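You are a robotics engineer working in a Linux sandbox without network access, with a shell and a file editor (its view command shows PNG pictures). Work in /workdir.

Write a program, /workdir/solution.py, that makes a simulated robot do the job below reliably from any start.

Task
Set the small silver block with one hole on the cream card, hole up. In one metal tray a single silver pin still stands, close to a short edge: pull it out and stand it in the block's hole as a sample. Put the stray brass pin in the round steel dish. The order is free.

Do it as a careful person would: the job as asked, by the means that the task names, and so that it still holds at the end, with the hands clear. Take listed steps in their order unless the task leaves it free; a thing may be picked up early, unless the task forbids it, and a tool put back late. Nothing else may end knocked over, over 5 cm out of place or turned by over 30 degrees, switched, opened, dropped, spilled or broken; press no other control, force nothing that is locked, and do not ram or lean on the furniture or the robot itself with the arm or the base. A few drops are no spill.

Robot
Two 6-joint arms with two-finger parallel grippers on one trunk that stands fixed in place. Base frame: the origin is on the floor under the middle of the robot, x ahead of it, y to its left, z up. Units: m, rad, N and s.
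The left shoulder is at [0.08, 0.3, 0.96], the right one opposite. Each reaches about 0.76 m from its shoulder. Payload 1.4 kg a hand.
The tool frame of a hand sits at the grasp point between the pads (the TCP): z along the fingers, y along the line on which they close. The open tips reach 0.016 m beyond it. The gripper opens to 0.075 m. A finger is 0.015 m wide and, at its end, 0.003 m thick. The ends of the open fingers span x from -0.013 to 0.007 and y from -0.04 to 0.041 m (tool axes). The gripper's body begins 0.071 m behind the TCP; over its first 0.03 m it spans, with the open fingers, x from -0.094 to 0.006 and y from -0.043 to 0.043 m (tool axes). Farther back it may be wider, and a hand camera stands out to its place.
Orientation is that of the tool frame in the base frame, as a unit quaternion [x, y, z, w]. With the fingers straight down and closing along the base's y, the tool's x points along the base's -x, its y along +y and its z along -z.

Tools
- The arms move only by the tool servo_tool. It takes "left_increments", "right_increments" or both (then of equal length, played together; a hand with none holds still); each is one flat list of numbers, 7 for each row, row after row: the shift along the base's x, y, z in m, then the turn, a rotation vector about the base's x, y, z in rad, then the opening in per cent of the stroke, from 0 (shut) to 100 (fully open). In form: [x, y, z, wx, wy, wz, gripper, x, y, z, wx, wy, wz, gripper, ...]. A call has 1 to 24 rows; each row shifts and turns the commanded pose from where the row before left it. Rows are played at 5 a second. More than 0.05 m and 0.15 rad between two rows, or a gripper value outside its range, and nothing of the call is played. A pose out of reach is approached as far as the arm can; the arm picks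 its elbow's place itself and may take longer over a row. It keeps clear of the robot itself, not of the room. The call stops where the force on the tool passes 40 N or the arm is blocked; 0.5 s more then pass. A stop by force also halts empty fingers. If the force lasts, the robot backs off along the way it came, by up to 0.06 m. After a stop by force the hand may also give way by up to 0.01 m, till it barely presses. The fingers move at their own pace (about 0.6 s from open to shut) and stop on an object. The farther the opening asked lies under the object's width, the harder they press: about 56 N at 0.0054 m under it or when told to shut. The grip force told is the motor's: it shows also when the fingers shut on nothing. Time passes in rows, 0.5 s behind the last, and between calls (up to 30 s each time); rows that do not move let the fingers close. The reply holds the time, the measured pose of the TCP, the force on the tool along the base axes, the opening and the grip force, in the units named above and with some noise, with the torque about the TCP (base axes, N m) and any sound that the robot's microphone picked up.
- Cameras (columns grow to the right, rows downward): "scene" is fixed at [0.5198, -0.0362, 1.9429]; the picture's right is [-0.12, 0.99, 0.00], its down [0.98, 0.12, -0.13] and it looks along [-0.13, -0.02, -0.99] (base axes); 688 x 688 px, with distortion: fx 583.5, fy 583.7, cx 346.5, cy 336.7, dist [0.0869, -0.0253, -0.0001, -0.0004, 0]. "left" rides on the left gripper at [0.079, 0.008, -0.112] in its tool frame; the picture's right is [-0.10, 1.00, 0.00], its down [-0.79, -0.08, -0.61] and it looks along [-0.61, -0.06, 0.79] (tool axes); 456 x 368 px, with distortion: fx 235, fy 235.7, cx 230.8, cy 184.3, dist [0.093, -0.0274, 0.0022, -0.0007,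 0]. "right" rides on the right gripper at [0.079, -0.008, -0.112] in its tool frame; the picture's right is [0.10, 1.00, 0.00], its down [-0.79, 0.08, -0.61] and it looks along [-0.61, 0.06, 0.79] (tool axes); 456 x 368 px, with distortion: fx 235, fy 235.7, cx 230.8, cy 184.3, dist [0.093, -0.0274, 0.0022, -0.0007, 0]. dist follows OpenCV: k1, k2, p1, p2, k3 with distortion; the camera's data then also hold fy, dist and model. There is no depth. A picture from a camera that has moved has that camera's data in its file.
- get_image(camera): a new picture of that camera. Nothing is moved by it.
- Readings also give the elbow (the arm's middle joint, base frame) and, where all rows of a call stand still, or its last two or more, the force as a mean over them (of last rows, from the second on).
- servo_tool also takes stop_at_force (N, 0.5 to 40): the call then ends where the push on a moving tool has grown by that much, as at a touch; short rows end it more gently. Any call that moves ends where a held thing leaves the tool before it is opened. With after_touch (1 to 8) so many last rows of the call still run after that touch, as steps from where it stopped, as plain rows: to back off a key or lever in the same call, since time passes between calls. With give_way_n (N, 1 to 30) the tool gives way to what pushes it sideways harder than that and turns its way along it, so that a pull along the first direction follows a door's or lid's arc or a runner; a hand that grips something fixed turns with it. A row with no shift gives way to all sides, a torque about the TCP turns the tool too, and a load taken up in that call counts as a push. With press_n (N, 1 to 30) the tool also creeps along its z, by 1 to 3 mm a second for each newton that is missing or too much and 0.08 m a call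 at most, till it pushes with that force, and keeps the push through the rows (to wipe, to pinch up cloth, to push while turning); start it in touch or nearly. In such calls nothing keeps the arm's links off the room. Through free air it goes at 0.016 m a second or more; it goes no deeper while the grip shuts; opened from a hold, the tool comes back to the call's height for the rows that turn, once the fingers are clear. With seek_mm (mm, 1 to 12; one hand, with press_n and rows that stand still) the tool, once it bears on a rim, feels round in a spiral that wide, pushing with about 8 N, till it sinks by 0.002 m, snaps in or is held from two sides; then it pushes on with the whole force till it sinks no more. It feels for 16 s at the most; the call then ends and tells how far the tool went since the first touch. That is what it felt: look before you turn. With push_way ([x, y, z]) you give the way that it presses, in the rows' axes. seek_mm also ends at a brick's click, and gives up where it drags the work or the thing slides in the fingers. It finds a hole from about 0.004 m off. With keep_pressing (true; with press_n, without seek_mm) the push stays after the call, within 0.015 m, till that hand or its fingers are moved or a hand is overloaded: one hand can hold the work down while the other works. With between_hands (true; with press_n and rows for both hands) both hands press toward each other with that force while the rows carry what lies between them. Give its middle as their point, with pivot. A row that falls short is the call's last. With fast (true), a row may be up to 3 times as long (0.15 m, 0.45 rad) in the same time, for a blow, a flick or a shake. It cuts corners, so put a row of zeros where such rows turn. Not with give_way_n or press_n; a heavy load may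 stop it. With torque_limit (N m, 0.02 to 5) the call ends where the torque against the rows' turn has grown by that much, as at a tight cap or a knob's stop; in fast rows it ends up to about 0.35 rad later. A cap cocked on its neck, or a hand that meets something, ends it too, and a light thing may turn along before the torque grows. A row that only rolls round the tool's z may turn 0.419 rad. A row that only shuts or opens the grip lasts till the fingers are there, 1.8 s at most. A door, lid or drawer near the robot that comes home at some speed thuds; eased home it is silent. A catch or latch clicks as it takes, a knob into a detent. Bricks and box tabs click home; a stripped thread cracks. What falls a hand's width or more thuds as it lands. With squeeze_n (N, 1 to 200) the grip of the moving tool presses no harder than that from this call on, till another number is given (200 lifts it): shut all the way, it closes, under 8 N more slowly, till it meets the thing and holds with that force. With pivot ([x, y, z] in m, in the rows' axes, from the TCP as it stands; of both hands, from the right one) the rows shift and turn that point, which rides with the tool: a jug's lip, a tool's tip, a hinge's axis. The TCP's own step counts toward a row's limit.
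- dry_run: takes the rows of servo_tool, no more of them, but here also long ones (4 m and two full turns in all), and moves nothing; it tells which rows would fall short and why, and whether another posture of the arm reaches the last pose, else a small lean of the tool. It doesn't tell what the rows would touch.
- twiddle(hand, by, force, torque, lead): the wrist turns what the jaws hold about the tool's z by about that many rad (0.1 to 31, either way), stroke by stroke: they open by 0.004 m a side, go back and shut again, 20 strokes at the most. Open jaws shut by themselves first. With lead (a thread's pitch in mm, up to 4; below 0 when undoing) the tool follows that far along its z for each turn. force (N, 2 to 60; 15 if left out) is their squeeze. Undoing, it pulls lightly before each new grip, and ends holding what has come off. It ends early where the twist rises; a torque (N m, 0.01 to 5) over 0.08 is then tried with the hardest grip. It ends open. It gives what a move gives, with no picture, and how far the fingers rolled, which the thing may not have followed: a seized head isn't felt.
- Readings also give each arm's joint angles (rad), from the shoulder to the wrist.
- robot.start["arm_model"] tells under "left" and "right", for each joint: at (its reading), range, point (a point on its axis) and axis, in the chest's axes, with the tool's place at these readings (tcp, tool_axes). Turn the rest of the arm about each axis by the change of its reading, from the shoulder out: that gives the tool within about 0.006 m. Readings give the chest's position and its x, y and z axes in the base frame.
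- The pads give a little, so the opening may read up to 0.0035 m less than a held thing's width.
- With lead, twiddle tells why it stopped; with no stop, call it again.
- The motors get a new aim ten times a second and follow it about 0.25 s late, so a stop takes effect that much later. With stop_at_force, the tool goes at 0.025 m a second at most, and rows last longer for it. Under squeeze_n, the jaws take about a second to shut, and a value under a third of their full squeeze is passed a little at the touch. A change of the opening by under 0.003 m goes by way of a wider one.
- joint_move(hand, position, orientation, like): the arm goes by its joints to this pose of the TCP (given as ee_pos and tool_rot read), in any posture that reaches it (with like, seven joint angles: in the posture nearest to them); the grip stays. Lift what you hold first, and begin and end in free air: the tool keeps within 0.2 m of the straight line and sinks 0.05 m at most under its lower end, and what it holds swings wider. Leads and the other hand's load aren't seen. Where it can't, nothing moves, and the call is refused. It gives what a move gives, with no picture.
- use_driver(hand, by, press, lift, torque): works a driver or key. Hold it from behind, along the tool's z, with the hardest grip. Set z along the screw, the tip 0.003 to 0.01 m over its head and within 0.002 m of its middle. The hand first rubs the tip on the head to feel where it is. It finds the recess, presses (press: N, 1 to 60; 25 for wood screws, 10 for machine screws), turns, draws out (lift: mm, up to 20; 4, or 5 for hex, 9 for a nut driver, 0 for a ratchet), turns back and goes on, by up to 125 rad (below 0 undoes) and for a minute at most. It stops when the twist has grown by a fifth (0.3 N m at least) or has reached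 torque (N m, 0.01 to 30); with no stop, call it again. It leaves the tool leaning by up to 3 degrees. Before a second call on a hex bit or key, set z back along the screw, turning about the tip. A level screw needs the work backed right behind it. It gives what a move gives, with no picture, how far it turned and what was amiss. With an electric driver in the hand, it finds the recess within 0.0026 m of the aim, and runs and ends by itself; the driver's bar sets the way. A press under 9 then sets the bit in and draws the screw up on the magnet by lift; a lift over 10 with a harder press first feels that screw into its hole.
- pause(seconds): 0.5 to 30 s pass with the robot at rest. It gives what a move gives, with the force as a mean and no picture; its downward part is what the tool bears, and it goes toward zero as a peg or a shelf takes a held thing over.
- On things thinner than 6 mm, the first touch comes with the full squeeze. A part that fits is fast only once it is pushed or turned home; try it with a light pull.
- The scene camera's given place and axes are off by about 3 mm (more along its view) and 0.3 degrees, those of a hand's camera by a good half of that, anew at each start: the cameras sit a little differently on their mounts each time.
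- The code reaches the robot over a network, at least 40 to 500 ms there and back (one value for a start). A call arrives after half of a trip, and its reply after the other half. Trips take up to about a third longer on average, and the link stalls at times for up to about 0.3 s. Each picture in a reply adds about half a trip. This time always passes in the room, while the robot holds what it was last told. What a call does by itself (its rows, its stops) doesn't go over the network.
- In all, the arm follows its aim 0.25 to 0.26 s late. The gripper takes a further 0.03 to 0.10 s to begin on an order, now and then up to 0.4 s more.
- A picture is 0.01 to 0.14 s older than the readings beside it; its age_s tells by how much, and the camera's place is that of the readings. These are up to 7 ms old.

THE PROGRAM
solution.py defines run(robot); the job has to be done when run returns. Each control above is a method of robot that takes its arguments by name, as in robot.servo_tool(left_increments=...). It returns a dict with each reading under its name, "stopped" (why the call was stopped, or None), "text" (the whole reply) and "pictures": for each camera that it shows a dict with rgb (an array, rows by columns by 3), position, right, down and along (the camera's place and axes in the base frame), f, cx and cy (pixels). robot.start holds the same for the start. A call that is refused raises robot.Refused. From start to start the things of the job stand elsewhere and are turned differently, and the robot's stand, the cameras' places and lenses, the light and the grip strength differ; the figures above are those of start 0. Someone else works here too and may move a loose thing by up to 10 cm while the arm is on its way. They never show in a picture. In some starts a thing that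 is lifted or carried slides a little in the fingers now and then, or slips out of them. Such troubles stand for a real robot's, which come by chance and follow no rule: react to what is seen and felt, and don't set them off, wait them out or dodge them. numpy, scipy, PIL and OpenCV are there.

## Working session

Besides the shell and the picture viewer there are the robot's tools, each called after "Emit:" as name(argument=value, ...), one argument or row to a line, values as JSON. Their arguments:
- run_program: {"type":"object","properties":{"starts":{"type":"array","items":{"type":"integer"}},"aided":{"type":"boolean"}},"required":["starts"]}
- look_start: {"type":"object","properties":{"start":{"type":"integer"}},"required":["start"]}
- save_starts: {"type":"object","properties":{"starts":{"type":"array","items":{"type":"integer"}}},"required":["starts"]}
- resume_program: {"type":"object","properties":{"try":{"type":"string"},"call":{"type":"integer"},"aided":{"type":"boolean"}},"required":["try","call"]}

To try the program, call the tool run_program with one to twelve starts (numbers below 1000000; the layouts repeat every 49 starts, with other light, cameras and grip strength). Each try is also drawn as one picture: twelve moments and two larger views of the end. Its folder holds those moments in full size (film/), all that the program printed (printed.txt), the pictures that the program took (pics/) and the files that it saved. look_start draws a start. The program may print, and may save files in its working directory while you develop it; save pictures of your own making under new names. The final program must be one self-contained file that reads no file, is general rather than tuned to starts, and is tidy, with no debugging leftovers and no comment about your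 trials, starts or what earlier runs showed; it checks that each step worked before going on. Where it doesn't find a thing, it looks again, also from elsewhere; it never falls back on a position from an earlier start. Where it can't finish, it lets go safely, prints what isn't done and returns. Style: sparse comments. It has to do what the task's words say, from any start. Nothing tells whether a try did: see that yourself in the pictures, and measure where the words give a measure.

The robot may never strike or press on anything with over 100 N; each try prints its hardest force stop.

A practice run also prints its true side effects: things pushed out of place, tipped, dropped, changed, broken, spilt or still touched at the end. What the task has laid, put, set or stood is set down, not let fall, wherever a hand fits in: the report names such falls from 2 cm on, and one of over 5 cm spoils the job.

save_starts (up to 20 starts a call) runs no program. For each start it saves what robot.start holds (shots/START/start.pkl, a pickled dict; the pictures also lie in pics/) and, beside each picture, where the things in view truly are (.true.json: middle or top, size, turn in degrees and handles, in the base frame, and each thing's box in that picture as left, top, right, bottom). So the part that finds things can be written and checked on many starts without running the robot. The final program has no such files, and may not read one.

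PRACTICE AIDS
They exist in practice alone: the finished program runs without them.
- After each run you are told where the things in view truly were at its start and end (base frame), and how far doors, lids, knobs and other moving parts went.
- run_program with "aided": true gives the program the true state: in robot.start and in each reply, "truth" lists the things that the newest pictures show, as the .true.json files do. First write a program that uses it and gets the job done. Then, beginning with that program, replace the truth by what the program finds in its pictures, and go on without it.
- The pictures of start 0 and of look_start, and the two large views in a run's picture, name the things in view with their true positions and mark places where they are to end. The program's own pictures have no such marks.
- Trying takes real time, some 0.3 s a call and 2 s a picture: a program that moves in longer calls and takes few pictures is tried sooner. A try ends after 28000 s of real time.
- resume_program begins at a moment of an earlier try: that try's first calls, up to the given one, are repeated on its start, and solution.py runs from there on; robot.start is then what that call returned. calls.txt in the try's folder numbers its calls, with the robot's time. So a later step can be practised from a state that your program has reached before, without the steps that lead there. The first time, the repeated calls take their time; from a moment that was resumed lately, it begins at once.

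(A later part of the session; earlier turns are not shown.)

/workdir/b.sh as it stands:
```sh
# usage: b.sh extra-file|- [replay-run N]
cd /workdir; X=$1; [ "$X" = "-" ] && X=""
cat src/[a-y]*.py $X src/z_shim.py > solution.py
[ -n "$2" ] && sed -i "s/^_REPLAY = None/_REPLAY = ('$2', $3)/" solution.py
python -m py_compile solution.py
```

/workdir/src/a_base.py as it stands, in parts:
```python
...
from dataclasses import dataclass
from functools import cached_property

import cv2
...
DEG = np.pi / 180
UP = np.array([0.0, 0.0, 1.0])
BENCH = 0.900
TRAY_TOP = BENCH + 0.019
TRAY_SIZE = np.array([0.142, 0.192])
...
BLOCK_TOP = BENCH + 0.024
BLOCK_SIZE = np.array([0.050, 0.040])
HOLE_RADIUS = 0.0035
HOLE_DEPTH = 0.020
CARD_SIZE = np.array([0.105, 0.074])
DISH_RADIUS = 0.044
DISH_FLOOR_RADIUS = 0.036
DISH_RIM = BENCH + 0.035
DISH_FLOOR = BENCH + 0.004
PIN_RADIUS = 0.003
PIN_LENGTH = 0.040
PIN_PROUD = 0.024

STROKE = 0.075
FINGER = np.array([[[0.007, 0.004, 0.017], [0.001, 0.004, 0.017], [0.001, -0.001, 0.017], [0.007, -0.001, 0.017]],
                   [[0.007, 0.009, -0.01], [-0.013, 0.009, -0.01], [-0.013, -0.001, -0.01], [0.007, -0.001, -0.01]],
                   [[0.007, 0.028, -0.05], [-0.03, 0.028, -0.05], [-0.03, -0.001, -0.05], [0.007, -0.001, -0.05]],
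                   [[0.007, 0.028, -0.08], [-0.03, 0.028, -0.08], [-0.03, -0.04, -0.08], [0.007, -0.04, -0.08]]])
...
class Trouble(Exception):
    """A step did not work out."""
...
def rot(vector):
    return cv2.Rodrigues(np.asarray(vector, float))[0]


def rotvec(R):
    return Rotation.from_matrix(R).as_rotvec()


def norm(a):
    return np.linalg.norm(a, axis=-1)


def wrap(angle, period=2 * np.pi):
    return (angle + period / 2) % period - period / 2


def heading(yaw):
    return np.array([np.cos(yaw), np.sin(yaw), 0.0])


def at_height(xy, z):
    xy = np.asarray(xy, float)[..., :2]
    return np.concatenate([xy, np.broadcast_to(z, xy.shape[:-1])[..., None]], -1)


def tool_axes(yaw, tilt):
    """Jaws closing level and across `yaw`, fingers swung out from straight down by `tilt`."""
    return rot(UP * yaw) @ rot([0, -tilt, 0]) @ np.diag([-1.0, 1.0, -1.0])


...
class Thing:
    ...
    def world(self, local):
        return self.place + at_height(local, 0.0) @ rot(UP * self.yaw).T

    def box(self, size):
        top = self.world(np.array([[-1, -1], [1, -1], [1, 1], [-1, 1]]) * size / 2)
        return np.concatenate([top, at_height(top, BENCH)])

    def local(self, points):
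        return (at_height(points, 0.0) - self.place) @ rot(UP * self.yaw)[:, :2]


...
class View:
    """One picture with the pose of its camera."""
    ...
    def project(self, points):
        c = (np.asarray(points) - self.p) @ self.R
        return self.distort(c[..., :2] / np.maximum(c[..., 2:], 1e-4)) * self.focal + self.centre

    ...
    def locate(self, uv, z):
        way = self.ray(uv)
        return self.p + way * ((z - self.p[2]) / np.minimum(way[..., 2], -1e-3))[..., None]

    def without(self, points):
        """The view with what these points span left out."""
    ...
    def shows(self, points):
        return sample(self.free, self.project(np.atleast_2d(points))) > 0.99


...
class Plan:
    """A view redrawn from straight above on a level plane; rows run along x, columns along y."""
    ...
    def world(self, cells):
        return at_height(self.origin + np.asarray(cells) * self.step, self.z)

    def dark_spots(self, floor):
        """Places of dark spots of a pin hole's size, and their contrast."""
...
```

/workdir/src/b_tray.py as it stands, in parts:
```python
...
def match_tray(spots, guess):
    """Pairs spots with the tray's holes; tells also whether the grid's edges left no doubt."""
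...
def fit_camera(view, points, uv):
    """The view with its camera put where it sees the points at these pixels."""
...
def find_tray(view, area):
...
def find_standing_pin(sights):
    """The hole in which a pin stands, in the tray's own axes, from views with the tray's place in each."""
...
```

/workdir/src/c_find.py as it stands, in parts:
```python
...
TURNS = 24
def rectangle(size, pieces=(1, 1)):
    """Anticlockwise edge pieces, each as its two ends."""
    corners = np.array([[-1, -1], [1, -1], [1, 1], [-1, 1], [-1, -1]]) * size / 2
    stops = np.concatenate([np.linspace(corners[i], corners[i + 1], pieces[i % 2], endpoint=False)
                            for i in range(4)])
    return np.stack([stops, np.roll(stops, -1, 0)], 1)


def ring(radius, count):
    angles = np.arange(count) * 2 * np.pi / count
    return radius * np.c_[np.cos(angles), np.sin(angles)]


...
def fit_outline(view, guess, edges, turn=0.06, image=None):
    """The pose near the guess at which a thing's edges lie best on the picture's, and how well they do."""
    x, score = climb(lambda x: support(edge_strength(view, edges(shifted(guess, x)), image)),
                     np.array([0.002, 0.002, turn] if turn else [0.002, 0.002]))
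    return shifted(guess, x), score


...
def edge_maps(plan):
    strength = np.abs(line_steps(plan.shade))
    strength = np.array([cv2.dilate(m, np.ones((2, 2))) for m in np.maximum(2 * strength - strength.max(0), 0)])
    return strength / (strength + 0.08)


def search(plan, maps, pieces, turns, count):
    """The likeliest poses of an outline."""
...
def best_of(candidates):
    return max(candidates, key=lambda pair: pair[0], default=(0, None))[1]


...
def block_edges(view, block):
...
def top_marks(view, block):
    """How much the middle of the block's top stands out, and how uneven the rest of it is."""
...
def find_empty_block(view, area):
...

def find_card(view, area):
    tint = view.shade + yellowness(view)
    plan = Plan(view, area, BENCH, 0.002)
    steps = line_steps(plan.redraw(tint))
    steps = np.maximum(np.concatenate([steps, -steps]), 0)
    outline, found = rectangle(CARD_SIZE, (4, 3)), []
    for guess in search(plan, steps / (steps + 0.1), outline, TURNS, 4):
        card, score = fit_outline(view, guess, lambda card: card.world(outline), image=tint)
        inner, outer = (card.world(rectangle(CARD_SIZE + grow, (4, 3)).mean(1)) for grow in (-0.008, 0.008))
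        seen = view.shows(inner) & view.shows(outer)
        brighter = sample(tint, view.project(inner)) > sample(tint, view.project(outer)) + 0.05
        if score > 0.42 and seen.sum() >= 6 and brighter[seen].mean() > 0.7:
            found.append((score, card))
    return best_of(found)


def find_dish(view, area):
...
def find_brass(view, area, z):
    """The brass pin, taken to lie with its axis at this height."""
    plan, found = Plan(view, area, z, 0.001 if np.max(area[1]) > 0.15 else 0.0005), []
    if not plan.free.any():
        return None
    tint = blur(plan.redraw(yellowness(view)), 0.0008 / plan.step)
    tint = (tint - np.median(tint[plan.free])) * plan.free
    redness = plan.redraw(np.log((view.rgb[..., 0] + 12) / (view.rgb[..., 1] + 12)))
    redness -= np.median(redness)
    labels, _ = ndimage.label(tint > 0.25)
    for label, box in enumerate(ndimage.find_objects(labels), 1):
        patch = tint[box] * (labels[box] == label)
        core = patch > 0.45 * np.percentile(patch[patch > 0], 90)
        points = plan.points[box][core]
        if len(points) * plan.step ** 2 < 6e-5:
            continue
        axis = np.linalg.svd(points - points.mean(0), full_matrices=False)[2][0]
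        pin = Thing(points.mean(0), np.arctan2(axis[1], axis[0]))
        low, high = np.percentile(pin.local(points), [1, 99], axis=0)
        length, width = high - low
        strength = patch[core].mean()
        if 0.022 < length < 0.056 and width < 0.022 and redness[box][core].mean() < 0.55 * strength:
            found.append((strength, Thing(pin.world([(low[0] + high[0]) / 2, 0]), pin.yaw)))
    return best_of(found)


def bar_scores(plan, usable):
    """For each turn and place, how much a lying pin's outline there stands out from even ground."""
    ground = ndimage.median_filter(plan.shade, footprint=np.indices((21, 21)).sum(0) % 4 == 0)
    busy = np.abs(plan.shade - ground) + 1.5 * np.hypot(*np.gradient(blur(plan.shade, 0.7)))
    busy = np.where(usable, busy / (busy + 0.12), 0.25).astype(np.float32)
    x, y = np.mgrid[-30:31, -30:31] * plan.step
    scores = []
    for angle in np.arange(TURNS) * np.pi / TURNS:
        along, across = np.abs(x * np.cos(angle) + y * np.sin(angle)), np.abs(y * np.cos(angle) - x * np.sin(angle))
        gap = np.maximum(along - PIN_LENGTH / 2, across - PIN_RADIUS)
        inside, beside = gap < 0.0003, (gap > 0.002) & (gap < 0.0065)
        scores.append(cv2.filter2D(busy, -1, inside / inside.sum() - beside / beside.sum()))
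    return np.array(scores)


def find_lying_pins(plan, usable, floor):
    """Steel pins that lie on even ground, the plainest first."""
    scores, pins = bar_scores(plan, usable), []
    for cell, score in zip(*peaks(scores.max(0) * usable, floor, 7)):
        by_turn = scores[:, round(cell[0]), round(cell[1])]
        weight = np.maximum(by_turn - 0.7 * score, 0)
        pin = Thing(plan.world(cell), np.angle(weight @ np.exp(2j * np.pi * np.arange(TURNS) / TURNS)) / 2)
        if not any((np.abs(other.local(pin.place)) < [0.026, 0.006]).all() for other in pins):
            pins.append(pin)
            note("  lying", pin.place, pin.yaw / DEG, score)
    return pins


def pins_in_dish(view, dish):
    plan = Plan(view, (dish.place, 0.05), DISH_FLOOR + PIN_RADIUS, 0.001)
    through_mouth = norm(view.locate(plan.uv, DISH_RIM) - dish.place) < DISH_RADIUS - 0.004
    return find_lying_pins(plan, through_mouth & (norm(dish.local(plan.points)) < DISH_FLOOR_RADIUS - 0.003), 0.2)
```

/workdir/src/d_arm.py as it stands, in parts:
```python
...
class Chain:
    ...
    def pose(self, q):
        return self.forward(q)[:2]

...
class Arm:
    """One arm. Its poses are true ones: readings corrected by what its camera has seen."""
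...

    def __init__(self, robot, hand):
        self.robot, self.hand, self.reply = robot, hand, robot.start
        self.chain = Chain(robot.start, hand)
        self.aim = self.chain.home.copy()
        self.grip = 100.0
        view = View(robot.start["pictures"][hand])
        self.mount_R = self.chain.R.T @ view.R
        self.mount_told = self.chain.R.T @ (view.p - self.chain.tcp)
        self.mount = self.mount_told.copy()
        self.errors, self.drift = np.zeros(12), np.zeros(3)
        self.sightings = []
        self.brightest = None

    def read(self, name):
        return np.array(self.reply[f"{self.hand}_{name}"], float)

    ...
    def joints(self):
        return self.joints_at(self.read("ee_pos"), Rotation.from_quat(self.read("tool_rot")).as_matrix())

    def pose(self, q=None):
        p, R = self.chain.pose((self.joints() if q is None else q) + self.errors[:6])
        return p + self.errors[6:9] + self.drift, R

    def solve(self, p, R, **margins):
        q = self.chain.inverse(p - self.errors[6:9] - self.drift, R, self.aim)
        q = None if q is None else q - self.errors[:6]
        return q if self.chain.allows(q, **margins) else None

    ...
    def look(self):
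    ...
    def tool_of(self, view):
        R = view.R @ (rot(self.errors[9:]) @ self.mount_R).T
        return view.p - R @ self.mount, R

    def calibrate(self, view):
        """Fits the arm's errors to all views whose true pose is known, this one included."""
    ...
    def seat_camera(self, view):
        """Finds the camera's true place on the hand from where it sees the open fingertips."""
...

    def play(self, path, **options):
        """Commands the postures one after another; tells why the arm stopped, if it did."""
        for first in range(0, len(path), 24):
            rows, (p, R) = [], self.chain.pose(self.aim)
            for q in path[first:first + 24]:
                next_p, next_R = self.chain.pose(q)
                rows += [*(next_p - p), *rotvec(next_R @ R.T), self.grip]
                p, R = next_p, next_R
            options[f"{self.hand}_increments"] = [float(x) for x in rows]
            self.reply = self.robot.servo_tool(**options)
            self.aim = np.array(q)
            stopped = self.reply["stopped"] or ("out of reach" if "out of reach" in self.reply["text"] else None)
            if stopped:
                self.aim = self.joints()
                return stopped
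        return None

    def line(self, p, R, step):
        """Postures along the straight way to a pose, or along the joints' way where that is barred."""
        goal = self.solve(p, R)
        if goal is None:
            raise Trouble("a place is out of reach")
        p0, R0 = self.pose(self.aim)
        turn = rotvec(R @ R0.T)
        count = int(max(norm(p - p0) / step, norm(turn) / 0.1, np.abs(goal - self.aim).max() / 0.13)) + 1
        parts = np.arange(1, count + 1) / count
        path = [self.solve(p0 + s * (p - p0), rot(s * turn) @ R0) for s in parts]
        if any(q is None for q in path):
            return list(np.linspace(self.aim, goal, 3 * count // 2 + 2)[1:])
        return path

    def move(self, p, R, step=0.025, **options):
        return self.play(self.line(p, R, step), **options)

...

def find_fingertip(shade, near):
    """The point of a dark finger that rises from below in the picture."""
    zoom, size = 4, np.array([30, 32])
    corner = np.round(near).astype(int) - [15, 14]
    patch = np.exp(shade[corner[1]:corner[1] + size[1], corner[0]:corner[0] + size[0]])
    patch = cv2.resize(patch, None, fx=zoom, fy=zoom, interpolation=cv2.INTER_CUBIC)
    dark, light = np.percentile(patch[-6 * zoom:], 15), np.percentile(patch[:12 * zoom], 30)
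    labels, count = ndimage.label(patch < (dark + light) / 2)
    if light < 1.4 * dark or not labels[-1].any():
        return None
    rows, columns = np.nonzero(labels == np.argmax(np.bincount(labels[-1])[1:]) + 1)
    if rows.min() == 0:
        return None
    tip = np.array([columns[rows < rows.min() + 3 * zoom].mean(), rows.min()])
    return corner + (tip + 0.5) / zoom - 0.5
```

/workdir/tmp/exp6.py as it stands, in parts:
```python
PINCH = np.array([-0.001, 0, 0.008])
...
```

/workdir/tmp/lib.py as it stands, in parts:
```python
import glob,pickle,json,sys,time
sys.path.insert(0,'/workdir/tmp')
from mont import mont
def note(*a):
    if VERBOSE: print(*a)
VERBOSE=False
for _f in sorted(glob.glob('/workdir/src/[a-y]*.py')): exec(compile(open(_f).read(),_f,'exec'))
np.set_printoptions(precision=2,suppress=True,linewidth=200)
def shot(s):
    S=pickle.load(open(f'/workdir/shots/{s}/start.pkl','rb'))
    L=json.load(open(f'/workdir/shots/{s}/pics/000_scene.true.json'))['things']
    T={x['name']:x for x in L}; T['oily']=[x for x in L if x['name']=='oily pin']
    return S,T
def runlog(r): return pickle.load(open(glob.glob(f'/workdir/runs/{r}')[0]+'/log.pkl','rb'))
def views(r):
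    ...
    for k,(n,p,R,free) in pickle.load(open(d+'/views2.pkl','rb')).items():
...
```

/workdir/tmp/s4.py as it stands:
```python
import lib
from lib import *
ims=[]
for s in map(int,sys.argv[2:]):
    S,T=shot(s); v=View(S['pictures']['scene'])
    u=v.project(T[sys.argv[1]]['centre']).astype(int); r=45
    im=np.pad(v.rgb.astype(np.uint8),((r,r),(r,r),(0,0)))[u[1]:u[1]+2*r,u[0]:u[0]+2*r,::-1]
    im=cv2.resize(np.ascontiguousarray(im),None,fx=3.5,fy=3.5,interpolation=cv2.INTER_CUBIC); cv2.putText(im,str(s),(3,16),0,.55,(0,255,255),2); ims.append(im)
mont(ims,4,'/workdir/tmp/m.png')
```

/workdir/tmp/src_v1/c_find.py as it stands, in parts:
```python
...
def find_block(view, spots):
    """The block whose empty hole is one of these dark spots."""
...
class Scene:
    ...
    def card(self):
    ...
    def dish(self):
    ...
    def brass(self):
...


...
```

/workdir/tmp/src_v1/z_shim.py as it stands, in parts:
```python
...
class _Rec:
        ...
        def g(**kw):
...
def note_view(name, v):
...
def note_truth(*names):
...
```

```bash
cd /workdir/tmp; for s in "8 16 17" "20 21 34" "40 41 57"; do python s2.py $s | grep lying | cut -c1-90; echo; done; python s4.py 'brass pin' 26 31; cp m.png m0.png; python s4.py 'steel dish' 20 40; python -c "
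import cv2,numpy as np; cv2.imwrite('m.png',np.hstack([cv2.imread('m0.png')[:,:630],cv2.imread('m.png')[:,:630]]))"
```

```text
  lying [0.66 0.27 0.91] -79.25109290650533 0.38893047
  lying [0.69 0.27 0.91] -76.51212324337911 0.3171856
  lying [0.67 0.28 0.91] 8.364535737145843 0.2347508
  lying [0.6  0.33 0.91] -64.72289940151595 0.7050409
  lying [0.63 0.34 0.91] -70.83939994633971 0.6927744
  lying [0.62 0.32 0.91] 22.93810578830657 0.21702209
  lying [0.69 0.12 0.91] 89.47338556430861 0.51510054
  lying [0.66 0.12 0.91] -84.0733659429896 0.48770705
  lying [0.68 0.11 0.91] -0.44367093457822093 0.24195397

  lying [0.62 0.33 0.91] -32.06433742923199 0.44251183
  lying [0.63 0.36 0.91] -37.18447456638555 0.4078855
  lying [0.56 0.34 0.91] 66.03083619297443 0.52919734
  lying [0.53 0.35 0.91] 69.76930941873421 0.48441225
  lying [0.54 0.34 0.91] -40.175476499569754 0.20707093
  lying [0.66 0.1  0.91] 65.30619024643543 0.60995525
  lying [0.68 0.09 0.91] 59.58501709501907 0.5915409
  lying [0.66 0.08 0.91] -28.758071179344828 0.20272908

  lying [0.54 0.33 0.91] -67.28651237522233 0.38725588
  lying [0.52 0.31 0.91] 88.9383973557246 0.29767963
  lying [0.68 0.22 0.91] 31.469790863956025 0.57688934
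  lying [0.67 0.24 0.91] 25.444710820077756 0.43586522
  lying [0.68 0.21 0.91] -6.235781478800374 0.20235133
  lying [0.68 0.27 0.91] -75.41739529544485 0.3987375
  lying [0.65 0.26 0.91] -75.70995228469351 0.26848638
  lying [0.67 0.28 0.91] 3.1425948610141665 0.20032352
```

View /workdir/tmp/m.png

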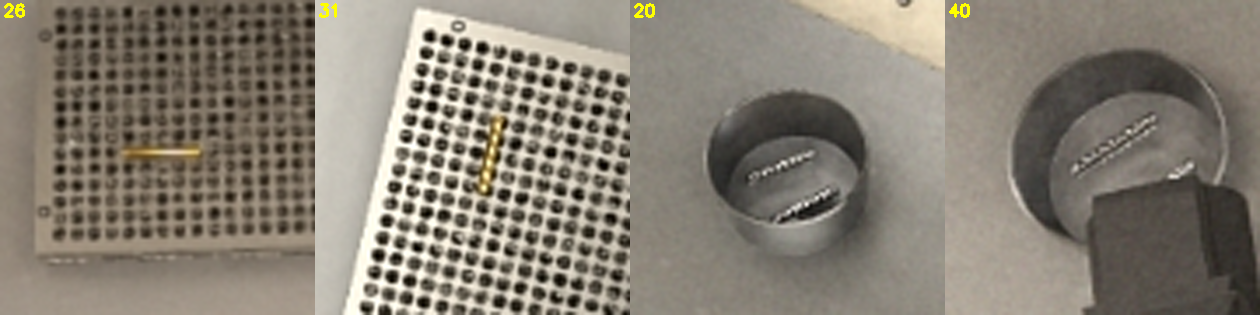

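```bash
cd /workdir; python - <<'E'
s=open('src/c_find.py').read()
s=s.replace("0.0008 / plan.step)","0.0011 / plan.step)").replace("tint > 0.25","tint > 0.18")
s=s.replace("if not any((np.abs(other.local(pin.place)) < [0.026, 0.006]).all() for other in pins):","if all(gap_to_pin(other, pin.world(PIN_AXIS)).min() > 0.001 for other in pins):")
s=s.replace('''def bar_scores(''','''def gap_to_pin(pin, points):
    along, across = np.moveaxis(np.abs(pin.local(points)), -1, 0)
    return np.maximum(along - PIN_LENGTH / 2, np.hypot(across, points[..., 2] - pin.place[2]) - PIN_RADIUS)


def bar_scores(''')
s=s.replace('''def find_card(''','''def find_block(view, area):
    """The block by its edges, for when the pin hides its hole."""
    plan, found = Plan(view, area, BLOCK_TOP, 0.0015), []
    for guess in search(plan, edge_maps(plan), rectangle(BLOCK_SIZE, (3, 2)), TURNS, 10):
        block, score = fit_outline(view, guess, lambda block: block_edges(view, block))
        mark, rough = top_marks(view, block)
        note("  block?", block.place, block.yaw / DEG, score, mark, rough)
        if score > 0.42 and mark > 0.06 + 1.5 * rough:
            found.append((score - rough, block))
    return best_of(found)


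def track_hole(view, near, foot, doubt):
    """The block's hole from what shows of it beside the held pin, and the share of it that shows."""
    plan = Plan(view, (near, 0.013), near[2], 0.0002)
    base, upper = view.locate(view.project([foot, foot + UP * 0.015]), near[2])
    along, across = np.moveaxis(Thing(base, np.arctan2(*(upper - base)[1::-1])).local(plan.points), -1, 0)
    beside = plan.free & (np.hypot(np.minimum(along, 0), across) > PIN_RADIUS + 0.0001)
    light = np.exp(plan.shade) - 12
    dark = np.clip(2.5 - 4 * light / np.median(light[norm(plan.points - near) < 0.011]), -1, 1) * beside
    disc = (np.hypot(*np.mgrid[-18:19, -18:19]) * plan.step < HOLE_RADIUS).astype(np.float32)
    share = cv2.filter2D(dark, -1, disc / disc.sum())
    best = np.unravel_index(np.argmax(share - 0.02 * np.log1p((norm(plan.points - near) / doubt) ** 2)), share.shape)
    return plan.points[best], share[best]


def find_card(''')
open('src/c_find.py','w').write(s)
s=open('src/a_base.py').read()
s=s.replace("HOLE_RADIUS = 0.0035","HOLE_RADIUS = 0.00325").replace("PIN_PROUD = 0.024\n","PIN_PROUD = 0.024\nPIN_AXIS = np.linspace([-PIN_LENGTH / 2, 0], [PIN_LENGTH / 2, 0], 11)\n")
s=s.replace("STROKE = 0.075\n","STROKE = 0.075\nPINCH = np.array([-0.001, 0.0, 0.008])\nTIP = np.array([0.006, 0.0, 0.016])\n")
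s=s.replace("from functools import cached_property\n","")
open('src/a_base.py','w').write(s)

s=open('src/d_arm.py').read()
a=s.index("    def move(self"); b=s.index("def find_fingertip")
s=s[:a]+'''    def move(self, p, R, step=0.025, wiggle=0.0):
        """Goes to a pose; a fading wiggle at the end frees the joints from their friction."""
        path = self.line(p, R, step)
        self.play(path + list(path[-1] + wiggle * self.WIGGLE) if wiggle else path)

    def lag(self):
        return self.pose(self.aim)[0] - self.pose()[0]

    def settle(self, p, R, tolerance=0.001, lead=0.0, tries=4):
        """Brings the tool to rest at a pose; gives the lead of the command that this took."""
        for _ in range(tries):
            self.move(p + lead, R, 0.006, wiggle=1.0)
            error = p - self.pose()[0]
            note("   settle", error * 1e3, lead * 1e3)
            if np.all(np.abs(error) < tolerance):
                break
            lead = np.clip(lead + 0.7 * error, -0.006, [0.006, 0.006, 0.015])
        return lead

    def press_down(self, depth):
        """Lowers the tool until it bears lightly on something, by `depth` at most."""
        (p, R), lowest = self.pose(self.aim), self.pose()[0][2] - depth
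        while self.pose()[0][2] > lowest and self.lag()[2] > -0.007:
            p = p - UP * 0.003
            self.move(p, R, 0.0015)
            note("   press", self.pose()[0], self.lag() * 1e3)
        bears = self.lag()[2] <= -0.007
        self.move(at_height(p, self.pose()[0][2]), R, 0.004)
        return bears

    def jaws(self, width):
        self.grip = float(np.clip(100 * width / STROKE, 0, 100))
        self.play([self.aim] * 2)
        return self.width()

    def width(self):
        return float(self.read("opening"))

    def lean(self, places, yaws, least, point=PINCH):
        """The least tilt at which a point of the tool gets to all these places, if there is one."""
        for tilt in np.arange(least, 62 * DEG, 2 * DEG):
            axes = [tool_axes(yaw, tilt) for yaw in np.broadcast_to(yaws, len(places))]
            if all(self.solve(p - R @ point, R, margin=0.07, bend=0.4) is not None for p, R in zip(places, axes)):
                return tilt
        return None

    def hover(self, place, tilt):
        """Brings the empty hand to a place in free air, or as near to it as the arm reaches."""
        yaw = self.bearing(place)
        for short in np.arange(0, 0.4, 0.02):
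            p = place - short * heading(yaw)
            found = self.lean([p], yaw, tilt, np.zeros(3))
            if found is not None and found < 50 * DEG:
                return self.move(p, tool_axes(yaw, found))
        raise Trouble("a place is out of reach")

    def withdraw(self):
        p, R = self.pose()
        if p[2] < 0.975:
            self.move(p + way_out(R) * (0.985 - p[2]), R, 0.008)

    def park(self, swing=60 * DEG):
        yaw = np.sign(self.chain.points[0][1]) * swing
        p = at_height(self.chain.points[0] + 0.27 * heading(yaw), 1.03)
        if norm(p - self.pose()[0]) > 0.03:
            self.move(p, tool_axes(yaw, 15 * DEG))


def way_out(R):
    """Up and back along the fingers, by one unit of height."""
    return (UP - R[:, 2]) / (1 - R[2, 2])


'''+s[b:]
s=s.replace('''    def __init__(self, robot, hand):''','''    WIGGLE = np.array([1.4, -1.2, 1.0, -0.8, 0.6, -0.4, 0.2, 0.0])[:, None] * [0.006, 0.012, -0.014, 0.008, 0.006, 0.006]

    def __init__(self, robot, hand):''')
a=s.index("    def play(self"); b=s.index("    def line(self")
s=s[:a]+'''    def play(self, path):
        for first in range(0, len(path), 24):
            rows, (p, R) = [], self.chain.pose(self.aim)
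            for q in path[first:first + 24]:
                next_p, next_R = self.chain.pose(q)
                rows += [*(next_p - p), *rotvec(next_R @ R.T), self.grip]
                p, R = next_p, next_R
            self.reply = self.robot.servo_tool(**{f"{self.hand}_increments": [float(x) for x in rows]})
            self.aim = np.array(q)
            if self.reply["stopped"] or "out of reach" in self.reply["text"]:
                note("STOPPED", self.reply["text"])
                self.aim = self.joints()
                raise Trouble(f"the {self.hand} arm was stopped")

'''+s[b:]
open('src/d_arm.py','w').write(s)
E
cat > src/e_job.py <<'E'
# ---------------------------------------------------------------- room for the hand

def finger_points(width):
    edges = np.concatenate([np.linspace(a, b, 5, endpoint=False) for a, b in zip(FINGER[:2], FINGER[1:3])])
    one = edges.reshape(-1, 3) + [0, width / 2, 0]
    return np.concatenate([one, one * [1, -1, 1]])


def gap_to_wall(dish, points):
    depth = (DISH_RIM - points[..., 2]) / (DISH_RIM - DISH_FLOOR)
    inner = np.interp(depth, [0, 1], [DISH_RADIUS - 0.0015, DISH_FLOOR_RADIUS])
    return np.maximum(inner - norm(dish.local(points)), points[..., 2] - DISH_RIM)


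def berth(arm, dish, others, endwise, tilts):
    """The best way to lay a held pin into the dish: its merit, the fingertips' place and the tool's axes."""
    grid = np.mgrid[-0.024:0.025:0.003, -0.024:0.025:0.003, 0:0.016:0.003].reshape(3, -1).T
    grid = grid[norm(grid[:, :2]) < 0.025]
    tips, found = at_height(dish.place, DISH_FLOOR + 0.001) + grid, []
    fingers = finger_points((PIN_LENGTH if endwise else 2 * PIN_RADIUS) + 0.005) - TIP
    for yaw in arm.bearing(dish.place) + np.arange(-80, 81, 8) * DEG:
        tilt = arm.lean([at_height(dish.place, OVER_DISH)], yaw, tilts[0], TIP)
        if tilt is None or tilt > tilts[1]:
            continue
        R = tool_axes(yaw, tilt)
        hand = tips[:, None] + fingers @ R.T
        pin = tips[:, None] + Thing(UP * 0.002, yaw + endwise * np.pi / 2).world(PIN_AXIS)
        wall = np.minimum(gap_to_wall(dish, hand).min(1), gap_to_wall(dish, pin).min(1) - 0.002)
        room = np.full(len(tips), 0.007)
        for other in others:
            room = np.minimum(room, gap_to_pin(other, at_height(pin, other.place[2])).min(1) - PIN_RADIUS)
            room = np.minimum(room, gap_to_pin(other, hand).min(1))
        merit = (room + 4 * np.minimum(wall - 0.003, 0) - 0.5 * grid[:, 2] - 0.05 * norm(grid[:, :2])
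                 - 0.002 * tilt - 0.001 * abs(yaw - arm.bearing(dish.place)))
        for i in np.argsort(-merit)[:15]:
            if arm.solve(at_height(tips[i], OVER_DISH) - R @ TIP, R, margin=0.05, bend=0.33) is not None:
                found.append((merit[i], tips[i], R, (room[i], wall[i], grid[i], yaw / DEG, tilt / DEG)))
                break
    return max(found, key=lambda way: way[0], default=None)


def around(thing, half):
    return thing.place, half


def rests_on(block, card):
    return np.all(np.abs(card.local(block.box(BLOCK_SIZE))) < CARD_SIZE / 2 + 0.001)


# ---------------------------------------------------------------- the job

class Job:
    def __init__(self, robot):
        self.robot = robot
        self.left, self.right = self.arms = Arm(robot, "left"), Arm(robot, "right")
        self.tray = self.block = self.card = self.dish = self.brass = self.scene = None
        self.sights = {}
        self.pin_stands = self.brass_in_dish = False

    def overhead(self):
        self.scene = View(self.robot.get_image(camera="scene")["pictures"]["scene"])
        note_view("scene", self.scene)
        return self.scene

    def bench(self):
        return self.tray.place - [0.045, 0.05, 0.0], [0.235, 0.55]

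    def beside_tray(self, view):
        return view.without(self.tray.box(TRAY_SIZE))

    def survey(self):
        """Finds the things anew, with the arms out of the way."""
        for swing in (60 * DEG, 80 * DEG, 40 * DEG):
            for arm in self.arms:
                arm.park(swing)
            tray = find_tray(self.overhead(), ([0.55, 0.0], [0.3, 0.45]))
            if tray:
                break
        else:
            raise Trouble("the tray is not to be seen")
        if self.tray and norm(tray.place - self.tray.place) > 0.005:
            self.sights = {}
            for arm in self.arms:
                arm.sightings = []
        self.tray = tray
        view = self.beside_tray(self.scene)
        self.card, self.dish = find_card(view, self.bench()), find_dish(view, self.bench())
        block = find_empty_block(view, self.bench())
        if self.pin_stands and not block:
            block = find_block(view, around(self.block, 0.15) if self.block else self.bench())
        self.block = block
        self.brass = self.spot_brass(self.scene, self.bench())
        if self.brass and self.dish:
            self.brass_in_dish = norm(self.dish.local(self.brass.place)) < DISH_FLOOR_RADIUS
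        note("survey", self.tray, self.block, self.card, self.dish, self.brass)

    def ground(self, points, margin=0.0):
        """The height of the tray or the bench under these points."""
        return np.where((np.abs(self.tray.local(points)) < TRAY_SIZE / 2 + margin).all(-1), TRAY_TOP, BENCH)

    def spot_brass(self, view, area):
        pin = find_brass(view, area, TRAY_TOP + PIN_RADIUS)
        if pin and self.ground(pin.place) == TRAY_TOP:
            return pin
        return find_brass(view, area, BENCH + PIN_RADIUS)

    def fits(self, arm, p, R, width, floor):
        """Whether the hand is clear of the tray, the dish and the bench, working on a surface this high."""
        camera = p + R @ arm.mount - UP * 0.018 + at_height(ring(0.02, 6), 0.0)
        points = np.concatenate([p + finger_points(width) @ R.T, camera])
        top = self.ground(points, 0.003)
        if self.dish:
            top = np.where(norm(self.dish.local(points)) < DISH_RADIUS + 0.004, DISH_RIM, top)
        return np.all((points[:, 2] > top + 0.003) | (top <= floor)) and camera[0, 2] > self.ground(camera).max()

    def sight(self, arm):
        """Looks at the tray, and corrects the arm's poses by the pattern of its holes."""
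        view = arm.look()
        match = match_tray(Plan(view, around(self.tray, 0.15), TRAY_TOP, 0.0006).dark_spots(0.04)[0], self.tray)
        if match is None:
            raise Trouble("the tray is not where it was")
        holes, spots, sure = match
        fitted = fit_camera(view, self.tray.world(holes), view.project(spots))
        note("sight", len(holes), sure, (fitted.p - view.p) * 1e3)
        if norm(fitted.p - view.p) > (0.008 if arm.sightings else 0.045) or not (sure or arm.sightings):
            arm.sightings = []
            raise Trouble("the tray is not where it was")
        arm.calibrate(fitted)
        note_view("sight" + arm.hand, fitted)
        return fitted

    def study_tray(self, arm):
        side = np.sign(arm.chain.points[0][1])
        arm.grip, views = 100.0, []
        for offset, tilt in (([-0.03, 0.05 * side, 0.09], 20), ([-0.04, 0.07 * side, 0.06], 25)):
            arm.hover(self.tray.place + offset, tilt * DEG)
            views.append(self.sight(arm))
        arm.seat_camera(views[-1])
        note("seat", (arm.mount - arm.mount_told) * 1e3)
        arm.calibrate(views[-1])
        self.sights[arm.hand] = [(view, self.tray) for view in views]
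        return views

    # -------- brass pin

    def brass_grip(self, pin, others):
        """How to take the brass pin so that it can also be laid down well: by its ends or its sides."""
        arm, found = self.left, []
        tip, bearing = pin.place - UP * 0.0023, arm.bearing(pin.place)
        for endwise, skew in ((True, 0), (False, 0), (False, 20 * DEG), (False, 40 * DEG)):
            off = wrap(pin.yaw + endwise * np.pi / 2 - bearing, np.pi)
            yaw = bearing + off - np.clip(off, -skew, skew)
            least = arm.lean([tip + UP * 0.02], yaw, 16 * DEG, TIP)
            for tilt in [] if least is None else [least] if endwise else np.arange(least, 56 * DEG, 12 * DEG):
                R, width = tool_axes(yaw, tilt), 0.054 if endwise else 0.02 + 0.014 * skew
                way = berth(arm, self.dish, others, endwise, laying_tilts(endwise, tilt))
                if way and self.fits(arm, tip - R @ TIP, R, width, self.ground(tip)):
                    note("  grip?", endwise, skew / DEG, yaw / DEG, tilt / DEG, way[0] * 1e3, way[3])
                    found.append((way[0] - 0.004 * skew - 0.002 * tilt, (endwise, yaw, tilt, width)))
        if not found:
            raise Trouble("the brass pin or the dish is out of reach")
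        return best_of(found)

    def pick_lying(self, arm, pin, R, width, held, relook):
        """Takes up a lying pin with the very ends of the fingers."""
        p = pin.place - UP * 0.0022 - R @ TIP
        arm.grip = 100 * width / STROKE
        arm.move(p + way_out(R) * 0.05, R)
        lead = arm.settle(p + way_out(R) * 0.014, R, 0.002)
        seen = relook()
        note("pick", pin, seen)
        if seen is None or norm(seen.place - pin.place) > 0.009 or abs(wrap(seen.yaw - pin.yaw, np.pi)) > 0.2:
            raise Trouble("the pin is not where it was")
        lead = arm.settle(p + UP * 0.003, R, 0.0012, lead)
        arm.settle(p, R, [0.0015, 0.0015, 0.0008], lead)
        note_view("down", arm.look())
        width = arm.jaws(0)
        note("width", width, arm.pose()[0] - p)
        note_view("shut", arm.look())
        note_truth("brass pin")
        if not held - 0.004 < width < held + 0.002:
            raise Trouble("the pin was not gripped")
        arm.move(p + lead + UP * 0.014, R, 0.004)

    def stow_brass(self):
        arm = self.left
        views = self.study_tray(arm)
        pin = self.spot_brass(views[0], around(self.brass, 0.04)) if self.brass else None
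        pin = pin or self.brass
        if not (pin and self.dish):
            raise Trouble("the brass pin or the dish is not to be seen")
        others = pins_in_dish(self.scene, self.dish)
        endwise, yaw, tilt, width = self.brass_grip(pin, others)
        note("grip", endwise, yaw / DEG, tilt / DEG)
        held = PIN_LENGTH if endwise else 2 * PIN_RADIUS
        self.pick_lying(arm, pin, tool_axes(yaw, tilt), width, held,
                        lambda: self.spot_brass(self.sight(arm), around(pin, 0.05)))
        p, R = arm.pose()
        arm.move(p + way_out(R) * (OVER_DISH - (p + R @ TIP)[2]), R, 0.008)

        _, tip, R, _ = berth(arm, self.dish, others, endwise, laying_tilts(endwise, tilt))
        arm.move(at_height(tip, OVER_DISH) - R @ TIP, R, 0.015)
        view = arm.look()
        note_view("dish", view)
        seen = find_dish(self.beside_tray(view), around(self.dish, 0.08))
        note("dish", seen and (seen.place - self.dish.place) * 1e3, arm.width())
        if seen is None or norm(seen.place - self.dish.place) > 0.016:
            raise Trouble("the dish is not where it was")
        tip = tip + R[:, 1] * (R[:, 1] @ (seen.place - self.dish.place))
        lead = arm.settle(at_height(tip, DISH_RIM) - R @ TIP, R, 0.002)
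        arm.move(tip + UP * 0.005 + lead - R @ TIP, R, 0.004)
        arm.press_down(arm.pose()[0][2] + R[2] @ TIP - tip[2] + 0.001)
        note_view("laid", arm.look())
        note_truth("brass pin", "oily pin")
        arm.jaws(held + 0.005)
        arm.withdraw()
        view = arm.look()
        note_view("left", view)
        self.brass_in_dish = True

    # -------- silver pin

    def look_at_block(self):
        arm = self.right
        arm.grip = 100.0
        arm.hover(at_height(self.block.place - 0.02 * heading(arm.bearing(self.block.place)), 0.985), 16 * DEG)
        view = self.beside_tray(arm.look())
        note_view("block", view)
        return view

    def pull_pin(self):
        """Draws the silver pin from the tray; gives its foot in the tool's axes and the tilt that keeps it upright."""
        arm = self.right
        if "left" not in self.sights:
            self.study_tray(self.left)
            self.left.park()
        self.study_tray(arm)
        hole = find_standing_pin(self.sights["left"] + self.sights["right"])
        if hole is None:
            raise Trouble("no pin stands in the tray")
        mouth = self.tray.world(hole)
        places = [mouth + UP * 0.05, self.block.place + UP * 0.048 + 0.015 * heading(arm.bearing(self.block.place))]
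        tilt = arm.lean(places, [arm.bearing(place) for place in places], 28 * DEG)
        note("tilt", tilt and tilt / DEG)
        if tilt is None:
            raise Trouble("the silver pin is out of reach")
        R = tool_axes(arm.bearing(mouth), tilt)
        p = mouth + UP * 0.017 - R @ PINCH
        arm.grip = 35.0
        arm.move(p + way_out(R) * 0.03, R)
        self.sight(arm)
        lead = arm.settle(p, R, 0.002)
        for _ in range(3):
            self.sight(arm)
            if np.all(np.abs((p - arm.pose()[0]) @ R) < [0.002, 0.001, 0.002]):
                break
            lead = arm.settle(p, R, 0.001, lead, tries=2)
        if not 0.003 < arm.jaws(0) < 0.008:
            raise Trouble("the silver pin was not gripped")
        p, R = arm.tool_of(self.sight(arm))
        foot = (mouth - UP * (PIN_LENGTH - PIN_PROUD) - p) @ R
        note("foot", foot * 1e3, arm.width())
        arm.move(p + 0.5 * arm.lag() + UP * 0.034, R, 0.003)
        note_view("lifted", arm.look())
        return foot * [1, 0, 1], np.arctan2(-R[2, 0], -R[2, 2])

    def insert(self, foot, tilt, attempt):
        """Sets the pin's foot on the block beyond the hole and draws it in; tells whether it sank."""
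        arm = self.right

        def foot_place(view=None):
            p, R = arm.tool_of(view) if view else arm.pose()
            if arm.width() < 0.003:
                raise Trouble("the silver pin has slipped out")
            return p + R @ foot

        yaw = arm.bearing(self.block.place)
        R, frame = tool_axes(yaw, tilt), rot(UP * yaw)
        arm.move(self.block.place + frame @ [0.008, 0, 0.015] - R @ foot, R, 0.015, wiggle=1.0)
        view = self.beside_tray(arm.look())
        note_view("hover", view)
        block = find_empty_block(view, around(self.block, 0.14))
        if block is None:
            raise Trouble("the block is not where it was")
        if norm(block.place - self.block.place) > 0.02:
            self.block = block
            return False
        hole, aim = block.place, arm.pose(arm.aim)[0]
        for height in (0.009, 0.006, 0.006, 0.006, 0.006):
            hole, share = track_hole(view, hole, foot_place(view), 0.003)
            error = [0.005, 0, height] - (foot_place(view) - hole) @ frame
            note(" align", error * 1e3, share, arm.lag() @ frame * 1e3)
            if np.all(np.abs(error) < [0.002, 0.0005, 0.003]) and height < 0.009:
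                break
            aim = aim + frame @ (error * [0.9, 0.8, 0.9])
            arm.move(aim, R, 0.004, wiggle=1.0)
            view = arm.look()

        top, feels = BLOCK_TOP, 0
        for _ in range(40):
            now = foot_place()
            if now[2] < top - 0.015:
                return True
            if arm.lag()[2] > -0.004:
                aim = aim - UP * 0.003
                arm.move(aim, R, 0.0015)
                note(" sink", (foot_place() - hole) @ frame * 1e3, arm.lag() @ frame * 1e3)
                continue
            feels += 1
            if feels > 12:
                break
            if now[2] > BLOCK_TOP - 0.008 and (feels == 1 or now[2] > top - 0.002):
                top = now[2]
                hole = view.locate(view.project(hole), top)
                view = arm.look()
                hole, share = track_hole(view, hole, foot_place(view), 0.001)
                error = (hole - foot_place(view)) @ frame
                note(" feel", -error * 1e3, share, arm.lag() @ frame * 1e3, top)
                note_truth("marked pin", "sample stand")
                aim = aim + frame @ np.clip(error, [-0.0015, -0.001, 0], [0.0015, 0.001, 0])
            aim = aim - UP * np.clip(arm.lag()[2] + 0.007, 0, 0.001)
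            arm.move(aim, R, wiggle=0.6 + 0.05 * feels)
        arm.move(at_height(arm.pose()[0], BLOCK_TOP + 0.015 - R[2] @ foot), R, 0.004)
        return False

    def stand_pin(self):
        arm = self.right
        if not self.block:
            raise Trouble("the block is not to be seen")
        foot, tilt = self.pull_pin()
        if not any(self.insert(foot, tilt, attempt) for attempt in range(6)):
            raise Trouble("the silver pin did not go into the hole")
        p, R = arm.pose()
        arm.move(p, R)
        note_view("in", arm.look())
        arm.jaws(0.025)
        arm.withdraw()
        self.look_at_block()
        self.pin_stands = True

    # -------- block

    def block_grip(self, block, goal):
        arm, found = self.right, []
        for quarter in range(4):
            yaw = wrap(block.yaw + quarter * np.pi / 2)
            held = BLOCK_SIZE[1 - quarter % 2]
            square = goal.yaw + quarter * np.pi / 2
            off = wrap(arm.bearing(goal.place) - square, np.pi)
            for end_yaw in (arm.bearing(goal.place) - off, arm.bearing(goal.place)):
                places = [at_height(thing.place, BLOCK_TOP + 0.018) for thing in (block, goal)]
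                tilt = arm.lean(places, [yaw, end_yaw], 16 * DEG)
                if tilt is None or abs(yaw - arm.bearing(block.place)) > 80 * DEG:
                    continue
                poses = [(at_height(place, BLOCK_TOP - 0.006) - R @ PINCH, R)
                         for place, R in zip(places, (tool_axes(yaw, tilt), tool_axes(end_yaw, tilt)))]
                for spare in (0.022, 0.012):
                    if all(self.fits(arm, *pose, held + spare, BENCH) for pose in poses):
                        cost = tilt + 8 * held - 20 * spare + 0.12 * abs(wrap(end_yaw - square, np.pi))
                        found.append((-cost, (*poses, held, held + spare)))
        if not found:
            raise Trouble("the block or the card is out of reach")
        return best_of(found)

    def set_block(self):
        arm = self.right
        if not (self.block and self.card):
            raise Trouble("the block or the card is not to be seen")
        (p, R), (end_p, end_R), held, width = self.block_grip(self.block, self.card)
        note("block grip", held, width, np.arccos(-R[2, 2]) / DEG)
        arm.grip = 100 * width / STROKE
        arm.move(p + way_out(R) * 0.07, R)
        lead = arm.settle(p + way_out(R) * 0.03, R, 0.003)
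        view = self.beside_tray(arm.look())
        note_view("grasp", view)
        seen = find_block(view, around(self.block, 0.06))
        note("block seen", seen and (seen.place - self.block.place) * 1e3)
        if seen is None or norm(seen.place - self.block.place) > 0.016 or abs(wrap(seen.yaw - self.block.yaw, np.pi)) > 0.2:
            raise Trouble("the block is not where it was")
        p = p + R[:, 1] * (R[:, 1] @ (seen.place - self.block.place))
        lead = arm.settle(p, R, 0.002, lead)
        if abs(arm.jaws(0) - held) > 0.005:
            raise Trouble("the block was not gripped")
        note("width", arm.width())
        lead = arm.settle(p + UP * 0.014, R, 0.003, lead)
        arm.move(end_p + lead + UP * 0.014, end_R, 0.012)
        lead = arm.settle(end_p + UP * 0.009, end_R, 0.002, lead)
        note_view("card", arm.look())
        note_truth("sample stand", "route card")
        arm.press_down(0.02)
        arm.jaws(width)
        arm.withdraw()
        self.block = Thing(at_height(self.card.place, BLOCK_TOP))
        self.look_at_block()

    def undone(self):
        on_card = self.block and self.card and rests_on(self.block, self.card)
        steps = ((self.brass_in_dish, self.stow_brass, "the brass pin is not in the dish"),
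                 (self.pin_stands, self.stand_pin, "the silver pin does not stand in the block"),
                 (on_card, self.set_block, "the block is not on the card"))
        return [(step, words) for done, step, words in steps if not done]


def laying_tilts(endwise, tilt):
    return (10 * DEG, 58 * DEG) if endwise else (tilt - 6 * DEG, tilt + 6 * DEG)


def run(robot):
    job = Job(robot)
    for arm in job.arms:
        arm.move(at_height(arm.pose()[0], 1.02), tool_axes(0, 14 * DEG))
    job.survey()
    for step, _ in job.undone():
        try:
            step()
        except Trouble as trouble:
            print(trouble)
            note("TROUBLE", trouble)
            for arm in job.arms:
                if arm.grip == 0:
                    arm.jaws(arm.width() + 0.012)
                arm.withdraw()
        job.survey()
    for _, words in job.undone():
        print("Not done:", words)
E
sed -i 's/^PIN_RADIUS = /OVER_DISH = DISH_RIM + 0.012\nPIN_RADIUS = /' src/a_base.py
cat > tmp/p1.py <<'E'
import lib
from lib import *
np.set_printoptions(precision=3,legacy='1.25')
ss=[int(a) for a in sys.argv[1:]] or range(49); lib.VERBOSE=len(ss)<4
for s in ss:
    S,T=shot(s)
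    class Rb: start=S
    J=Job(Rb); c=lambda n,z:at_height(T[n]['centre'],z)
    J.tray=Thing(c('brass pin',TRAY_TOP)+[.02,-.03,0]); J.dish=Thing(c('steel dish',DISH_RIM)); J.block=Thing(c('sample stand',BLOCK_TOP),T['sample stand']['yaw']*DEG); J.card=Thing(c('route card',BENCH),T['route card']['yaw']*DEG)
    oth=[Thing(np.array(t['centre']),(t['yaw']+90)*DEG) for t in T['oily']]; pin=Thing(c('brass pin',.922),np.pi/2); t0=time.time()
    r=lambda a,t:round(norm((t.place-a.chain.points[0])[:2]),2)
    try:
        e,y,t,w=J.brass_grip(pin,oth); b=berth(J.left,J.dish,oth,e,laying_tilts(e,t))[3]
        o=f"{'end ' if e else 'side'} yaw {y/DEG:4.0f} tilt {t/DEG:.0f} room {b[0]*1e3:4.1f} wall {b[1]*1e3:4.1f} at {(b[2]*1e3).round().astype(int)} {b[3]:.0f} {b[4]:.0f}"
    except Trouble as x: o=str(x)
    try: g=J.block_grip(J.block,J.card); o2=f"{g[2]} {g[3]:.3f} tilt {np.arccos(-g[0][1][2,2])/DEG:.0f}"
    except Trouble as x: o2=str(x)
    print(s,r(J.left,pin),r(J.left,J.dish),o,'|',r(J.right,J.block),r(J.right,J.card),o2,f'{time.time()-t0:.0f}s',flush=True)
E
cd tmp; timeout 500 python p1.py 0 1 2 3 4 5 6 7 8
```

```text
0 0.56 0.47 end  yaw   -0 tilt 36 room  6.2 wall  5.7 at [0 0 0] -67 16 | 0.56 0.43 0.04 0.062 tilt 40 3s
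1 0.62 0.63 side yaw  -70 tilt 50 room  6.9 wall  9.4 at [ 3  0 12] 5 48 | 0.47 0.63 0.04 0.062 tilt 44 5s
2 0.47 0.41 end  yaw   -0 tilt 16 room  5.7 wall  4.5 at [-3  0  0] -31 10 | 0.45 0.57 0.05 0.072 tilt 32 5s
3 0.55 0.48 end  yaw   -0 tilt 30 room  6.1 wall  5.0 at [0 0 0] 49 20 | 0.44 0.61 0.04 0.062 tilt 40 3s
4 0.55 0.4 end  yaw   -0 tilt 30 room  5.1 wall  3.6 at [-3  0  0] -86 10 | 0.38 0.51 0.05 0.072 tilt 20 2s
5 0.59 0.56 side yaw  -70 tilt 46 room  1.3 wall  7.0 at [0 0 0] -29 40 | 0.47 0.65 0.04 0.062 tilt 48 4s
6 0.57 0.58 side yaw  -90 tilt 50 room  1.1 wall  5.3 at [ 6 -3  0] -17 44 | 0.43 0.62 0.04 0.062 tilt 42 5s
7 0.48 0.46 end  yaw    0 tilt 16 room  6.4 wall  3.0 at [ 3 -3  0] 42 12 | 0.45 0.41 0.04 0.062 tilt 16 4s
8 0.59 0.61 end  yaw    0 tilt 40 room  7.0 wall  3.6 at [0 0 9] 13 42 | 0.48 0.62 0.04 0.062 tilt 42 5s
```

```bash
cd /workdir; sh b.sh -; cd tmp; (timeout 500 python p1.py $(seq 9 48) > p1.out 2>&1 &)
```

```text
(no output)
```

Emit:
run_program(
  starts=[2,5],
  aided=true,
)

```text
start 2: the program ran to its end; ended at 279 s after 176 calls; force stops 0; side effects: none; picture: runs/013_start2/film.png
truly, at the start (base frame, m): sample stand middle [0.506, -0.316, 0.912], turned 72.0 degrees; route card middle [0.617, -0.192, 0.9], turned -79.0 degrees; marked pin middle [0.473, -0.004, 0.923], turned -131.0 degrees; sample stand hole top [0.506, -0.316, 0.904], turned 72.0 degrees; brass pin middle [0.488, 0.1, 0.922], turned 0.0 degrees; steel dish middle [0.468, 0.252, 0.918], turned -119.0 degrees; oily pin middle [0.455, 0.259, 0.907], turned -32.0 degrees; oily pin middle [0.48, 0.245, 0.907], turned -26.0 degrees; outfeed pin tray middle [0.508, 0.07, 0.909], turned -90.0 degrees
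truly, at the end (base frame, m): sample stand middle [0.622, -0.194, 0.912], turned 101.0 degrees; route card middle [0.617, -0.192, 0.9], turned -79.0 degrees; marked pin middle [0.623, -0.194, 0.924], turned -139.0 degrees; sample stand hole top [0.622, -0.194, 0.904], turned 101.0 degrees; brass pin middle [0.466, 0.245, 0.907], turned -25.0 degrees; steel dish middle [0.469, 0.248, 0.918], turned -122.0 degrees; oily pin middle [0.457, 0.256, 0.907], turned 146.0 degrees; oily pin middle [0.486, 0.239, 0.907], turned 152.0 degrees
truly, parts that move: start button slides from 0 (shut) to 4 (open) mm: -0 at the start, -0 to -0 on the way, -0 at the end

start 5: the program ran to its end; ended at 535 s after 317 calls; force stops 0; side effects: none; picture: runs/013_start5/film.png
truly, at the start (base frame, m): sample stand middle [0.512, -0.411, 0.912], turned 118.0 degrees; route card middle [0.707, -0.266, 0.9], turned -54.0 degrees; sample stand hole top [0.512, -0.411, 0.904], turned 118.0 degrees; brass pin middle [0.58, 0.023, 0.922], turned 0.0 degrees; steel dish middle [0.616, 0.254, 0.918], turned 154.0 degrees; oily pin middle [0.61, 0.241, 0.907], turned -113.0 degrees; oily pin middle [0.623, 0.268, 0.907], turned -119.0 degrees; outfeed pin tray middle [0.6, -0.007, 0.909], turned -90.0 degrees
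truly, at the end (base frame, m): sample stand middle [0.71, -0.269, 0.912], turned -178.0 degrees; route card middle [0.743, -0.236, 0.9], turned -52.0 degrees; marked pin middle [0.71, -0.269, 0.924], turned -109.0 degrees; sample stand hole top [0.71, -0.269, 0.904], turned -178.0 degrees; brass pin middle [0.618, 0.254, 0.907], turned 61.0 degrees; steel dish middle [0.616, 0.254, 0.918], turned 154.0 degrees
truly, parts that move: start button slides from 0 (shut) to 4 (open) mm: -0 at the start, -0 to -0 on the way, -0 at the end; focus button slides from 0 (shut) to 4 (open) mm: -0 at the start, -0 to -0 on the way, -0 at the end; laser switch turns from 0 (shut) to 90 (open) degrees: 90 at the start, 90 to 90 on the way, 90 at the end; park button slides from 0 (shut) to 4 (open) mm: -0 at the start, -0 to -0 on the way, -0 at the end
the silver pin did not go into the hole
Not done: the silver pin does not stand in the block
Not done: the block is not on the card
```

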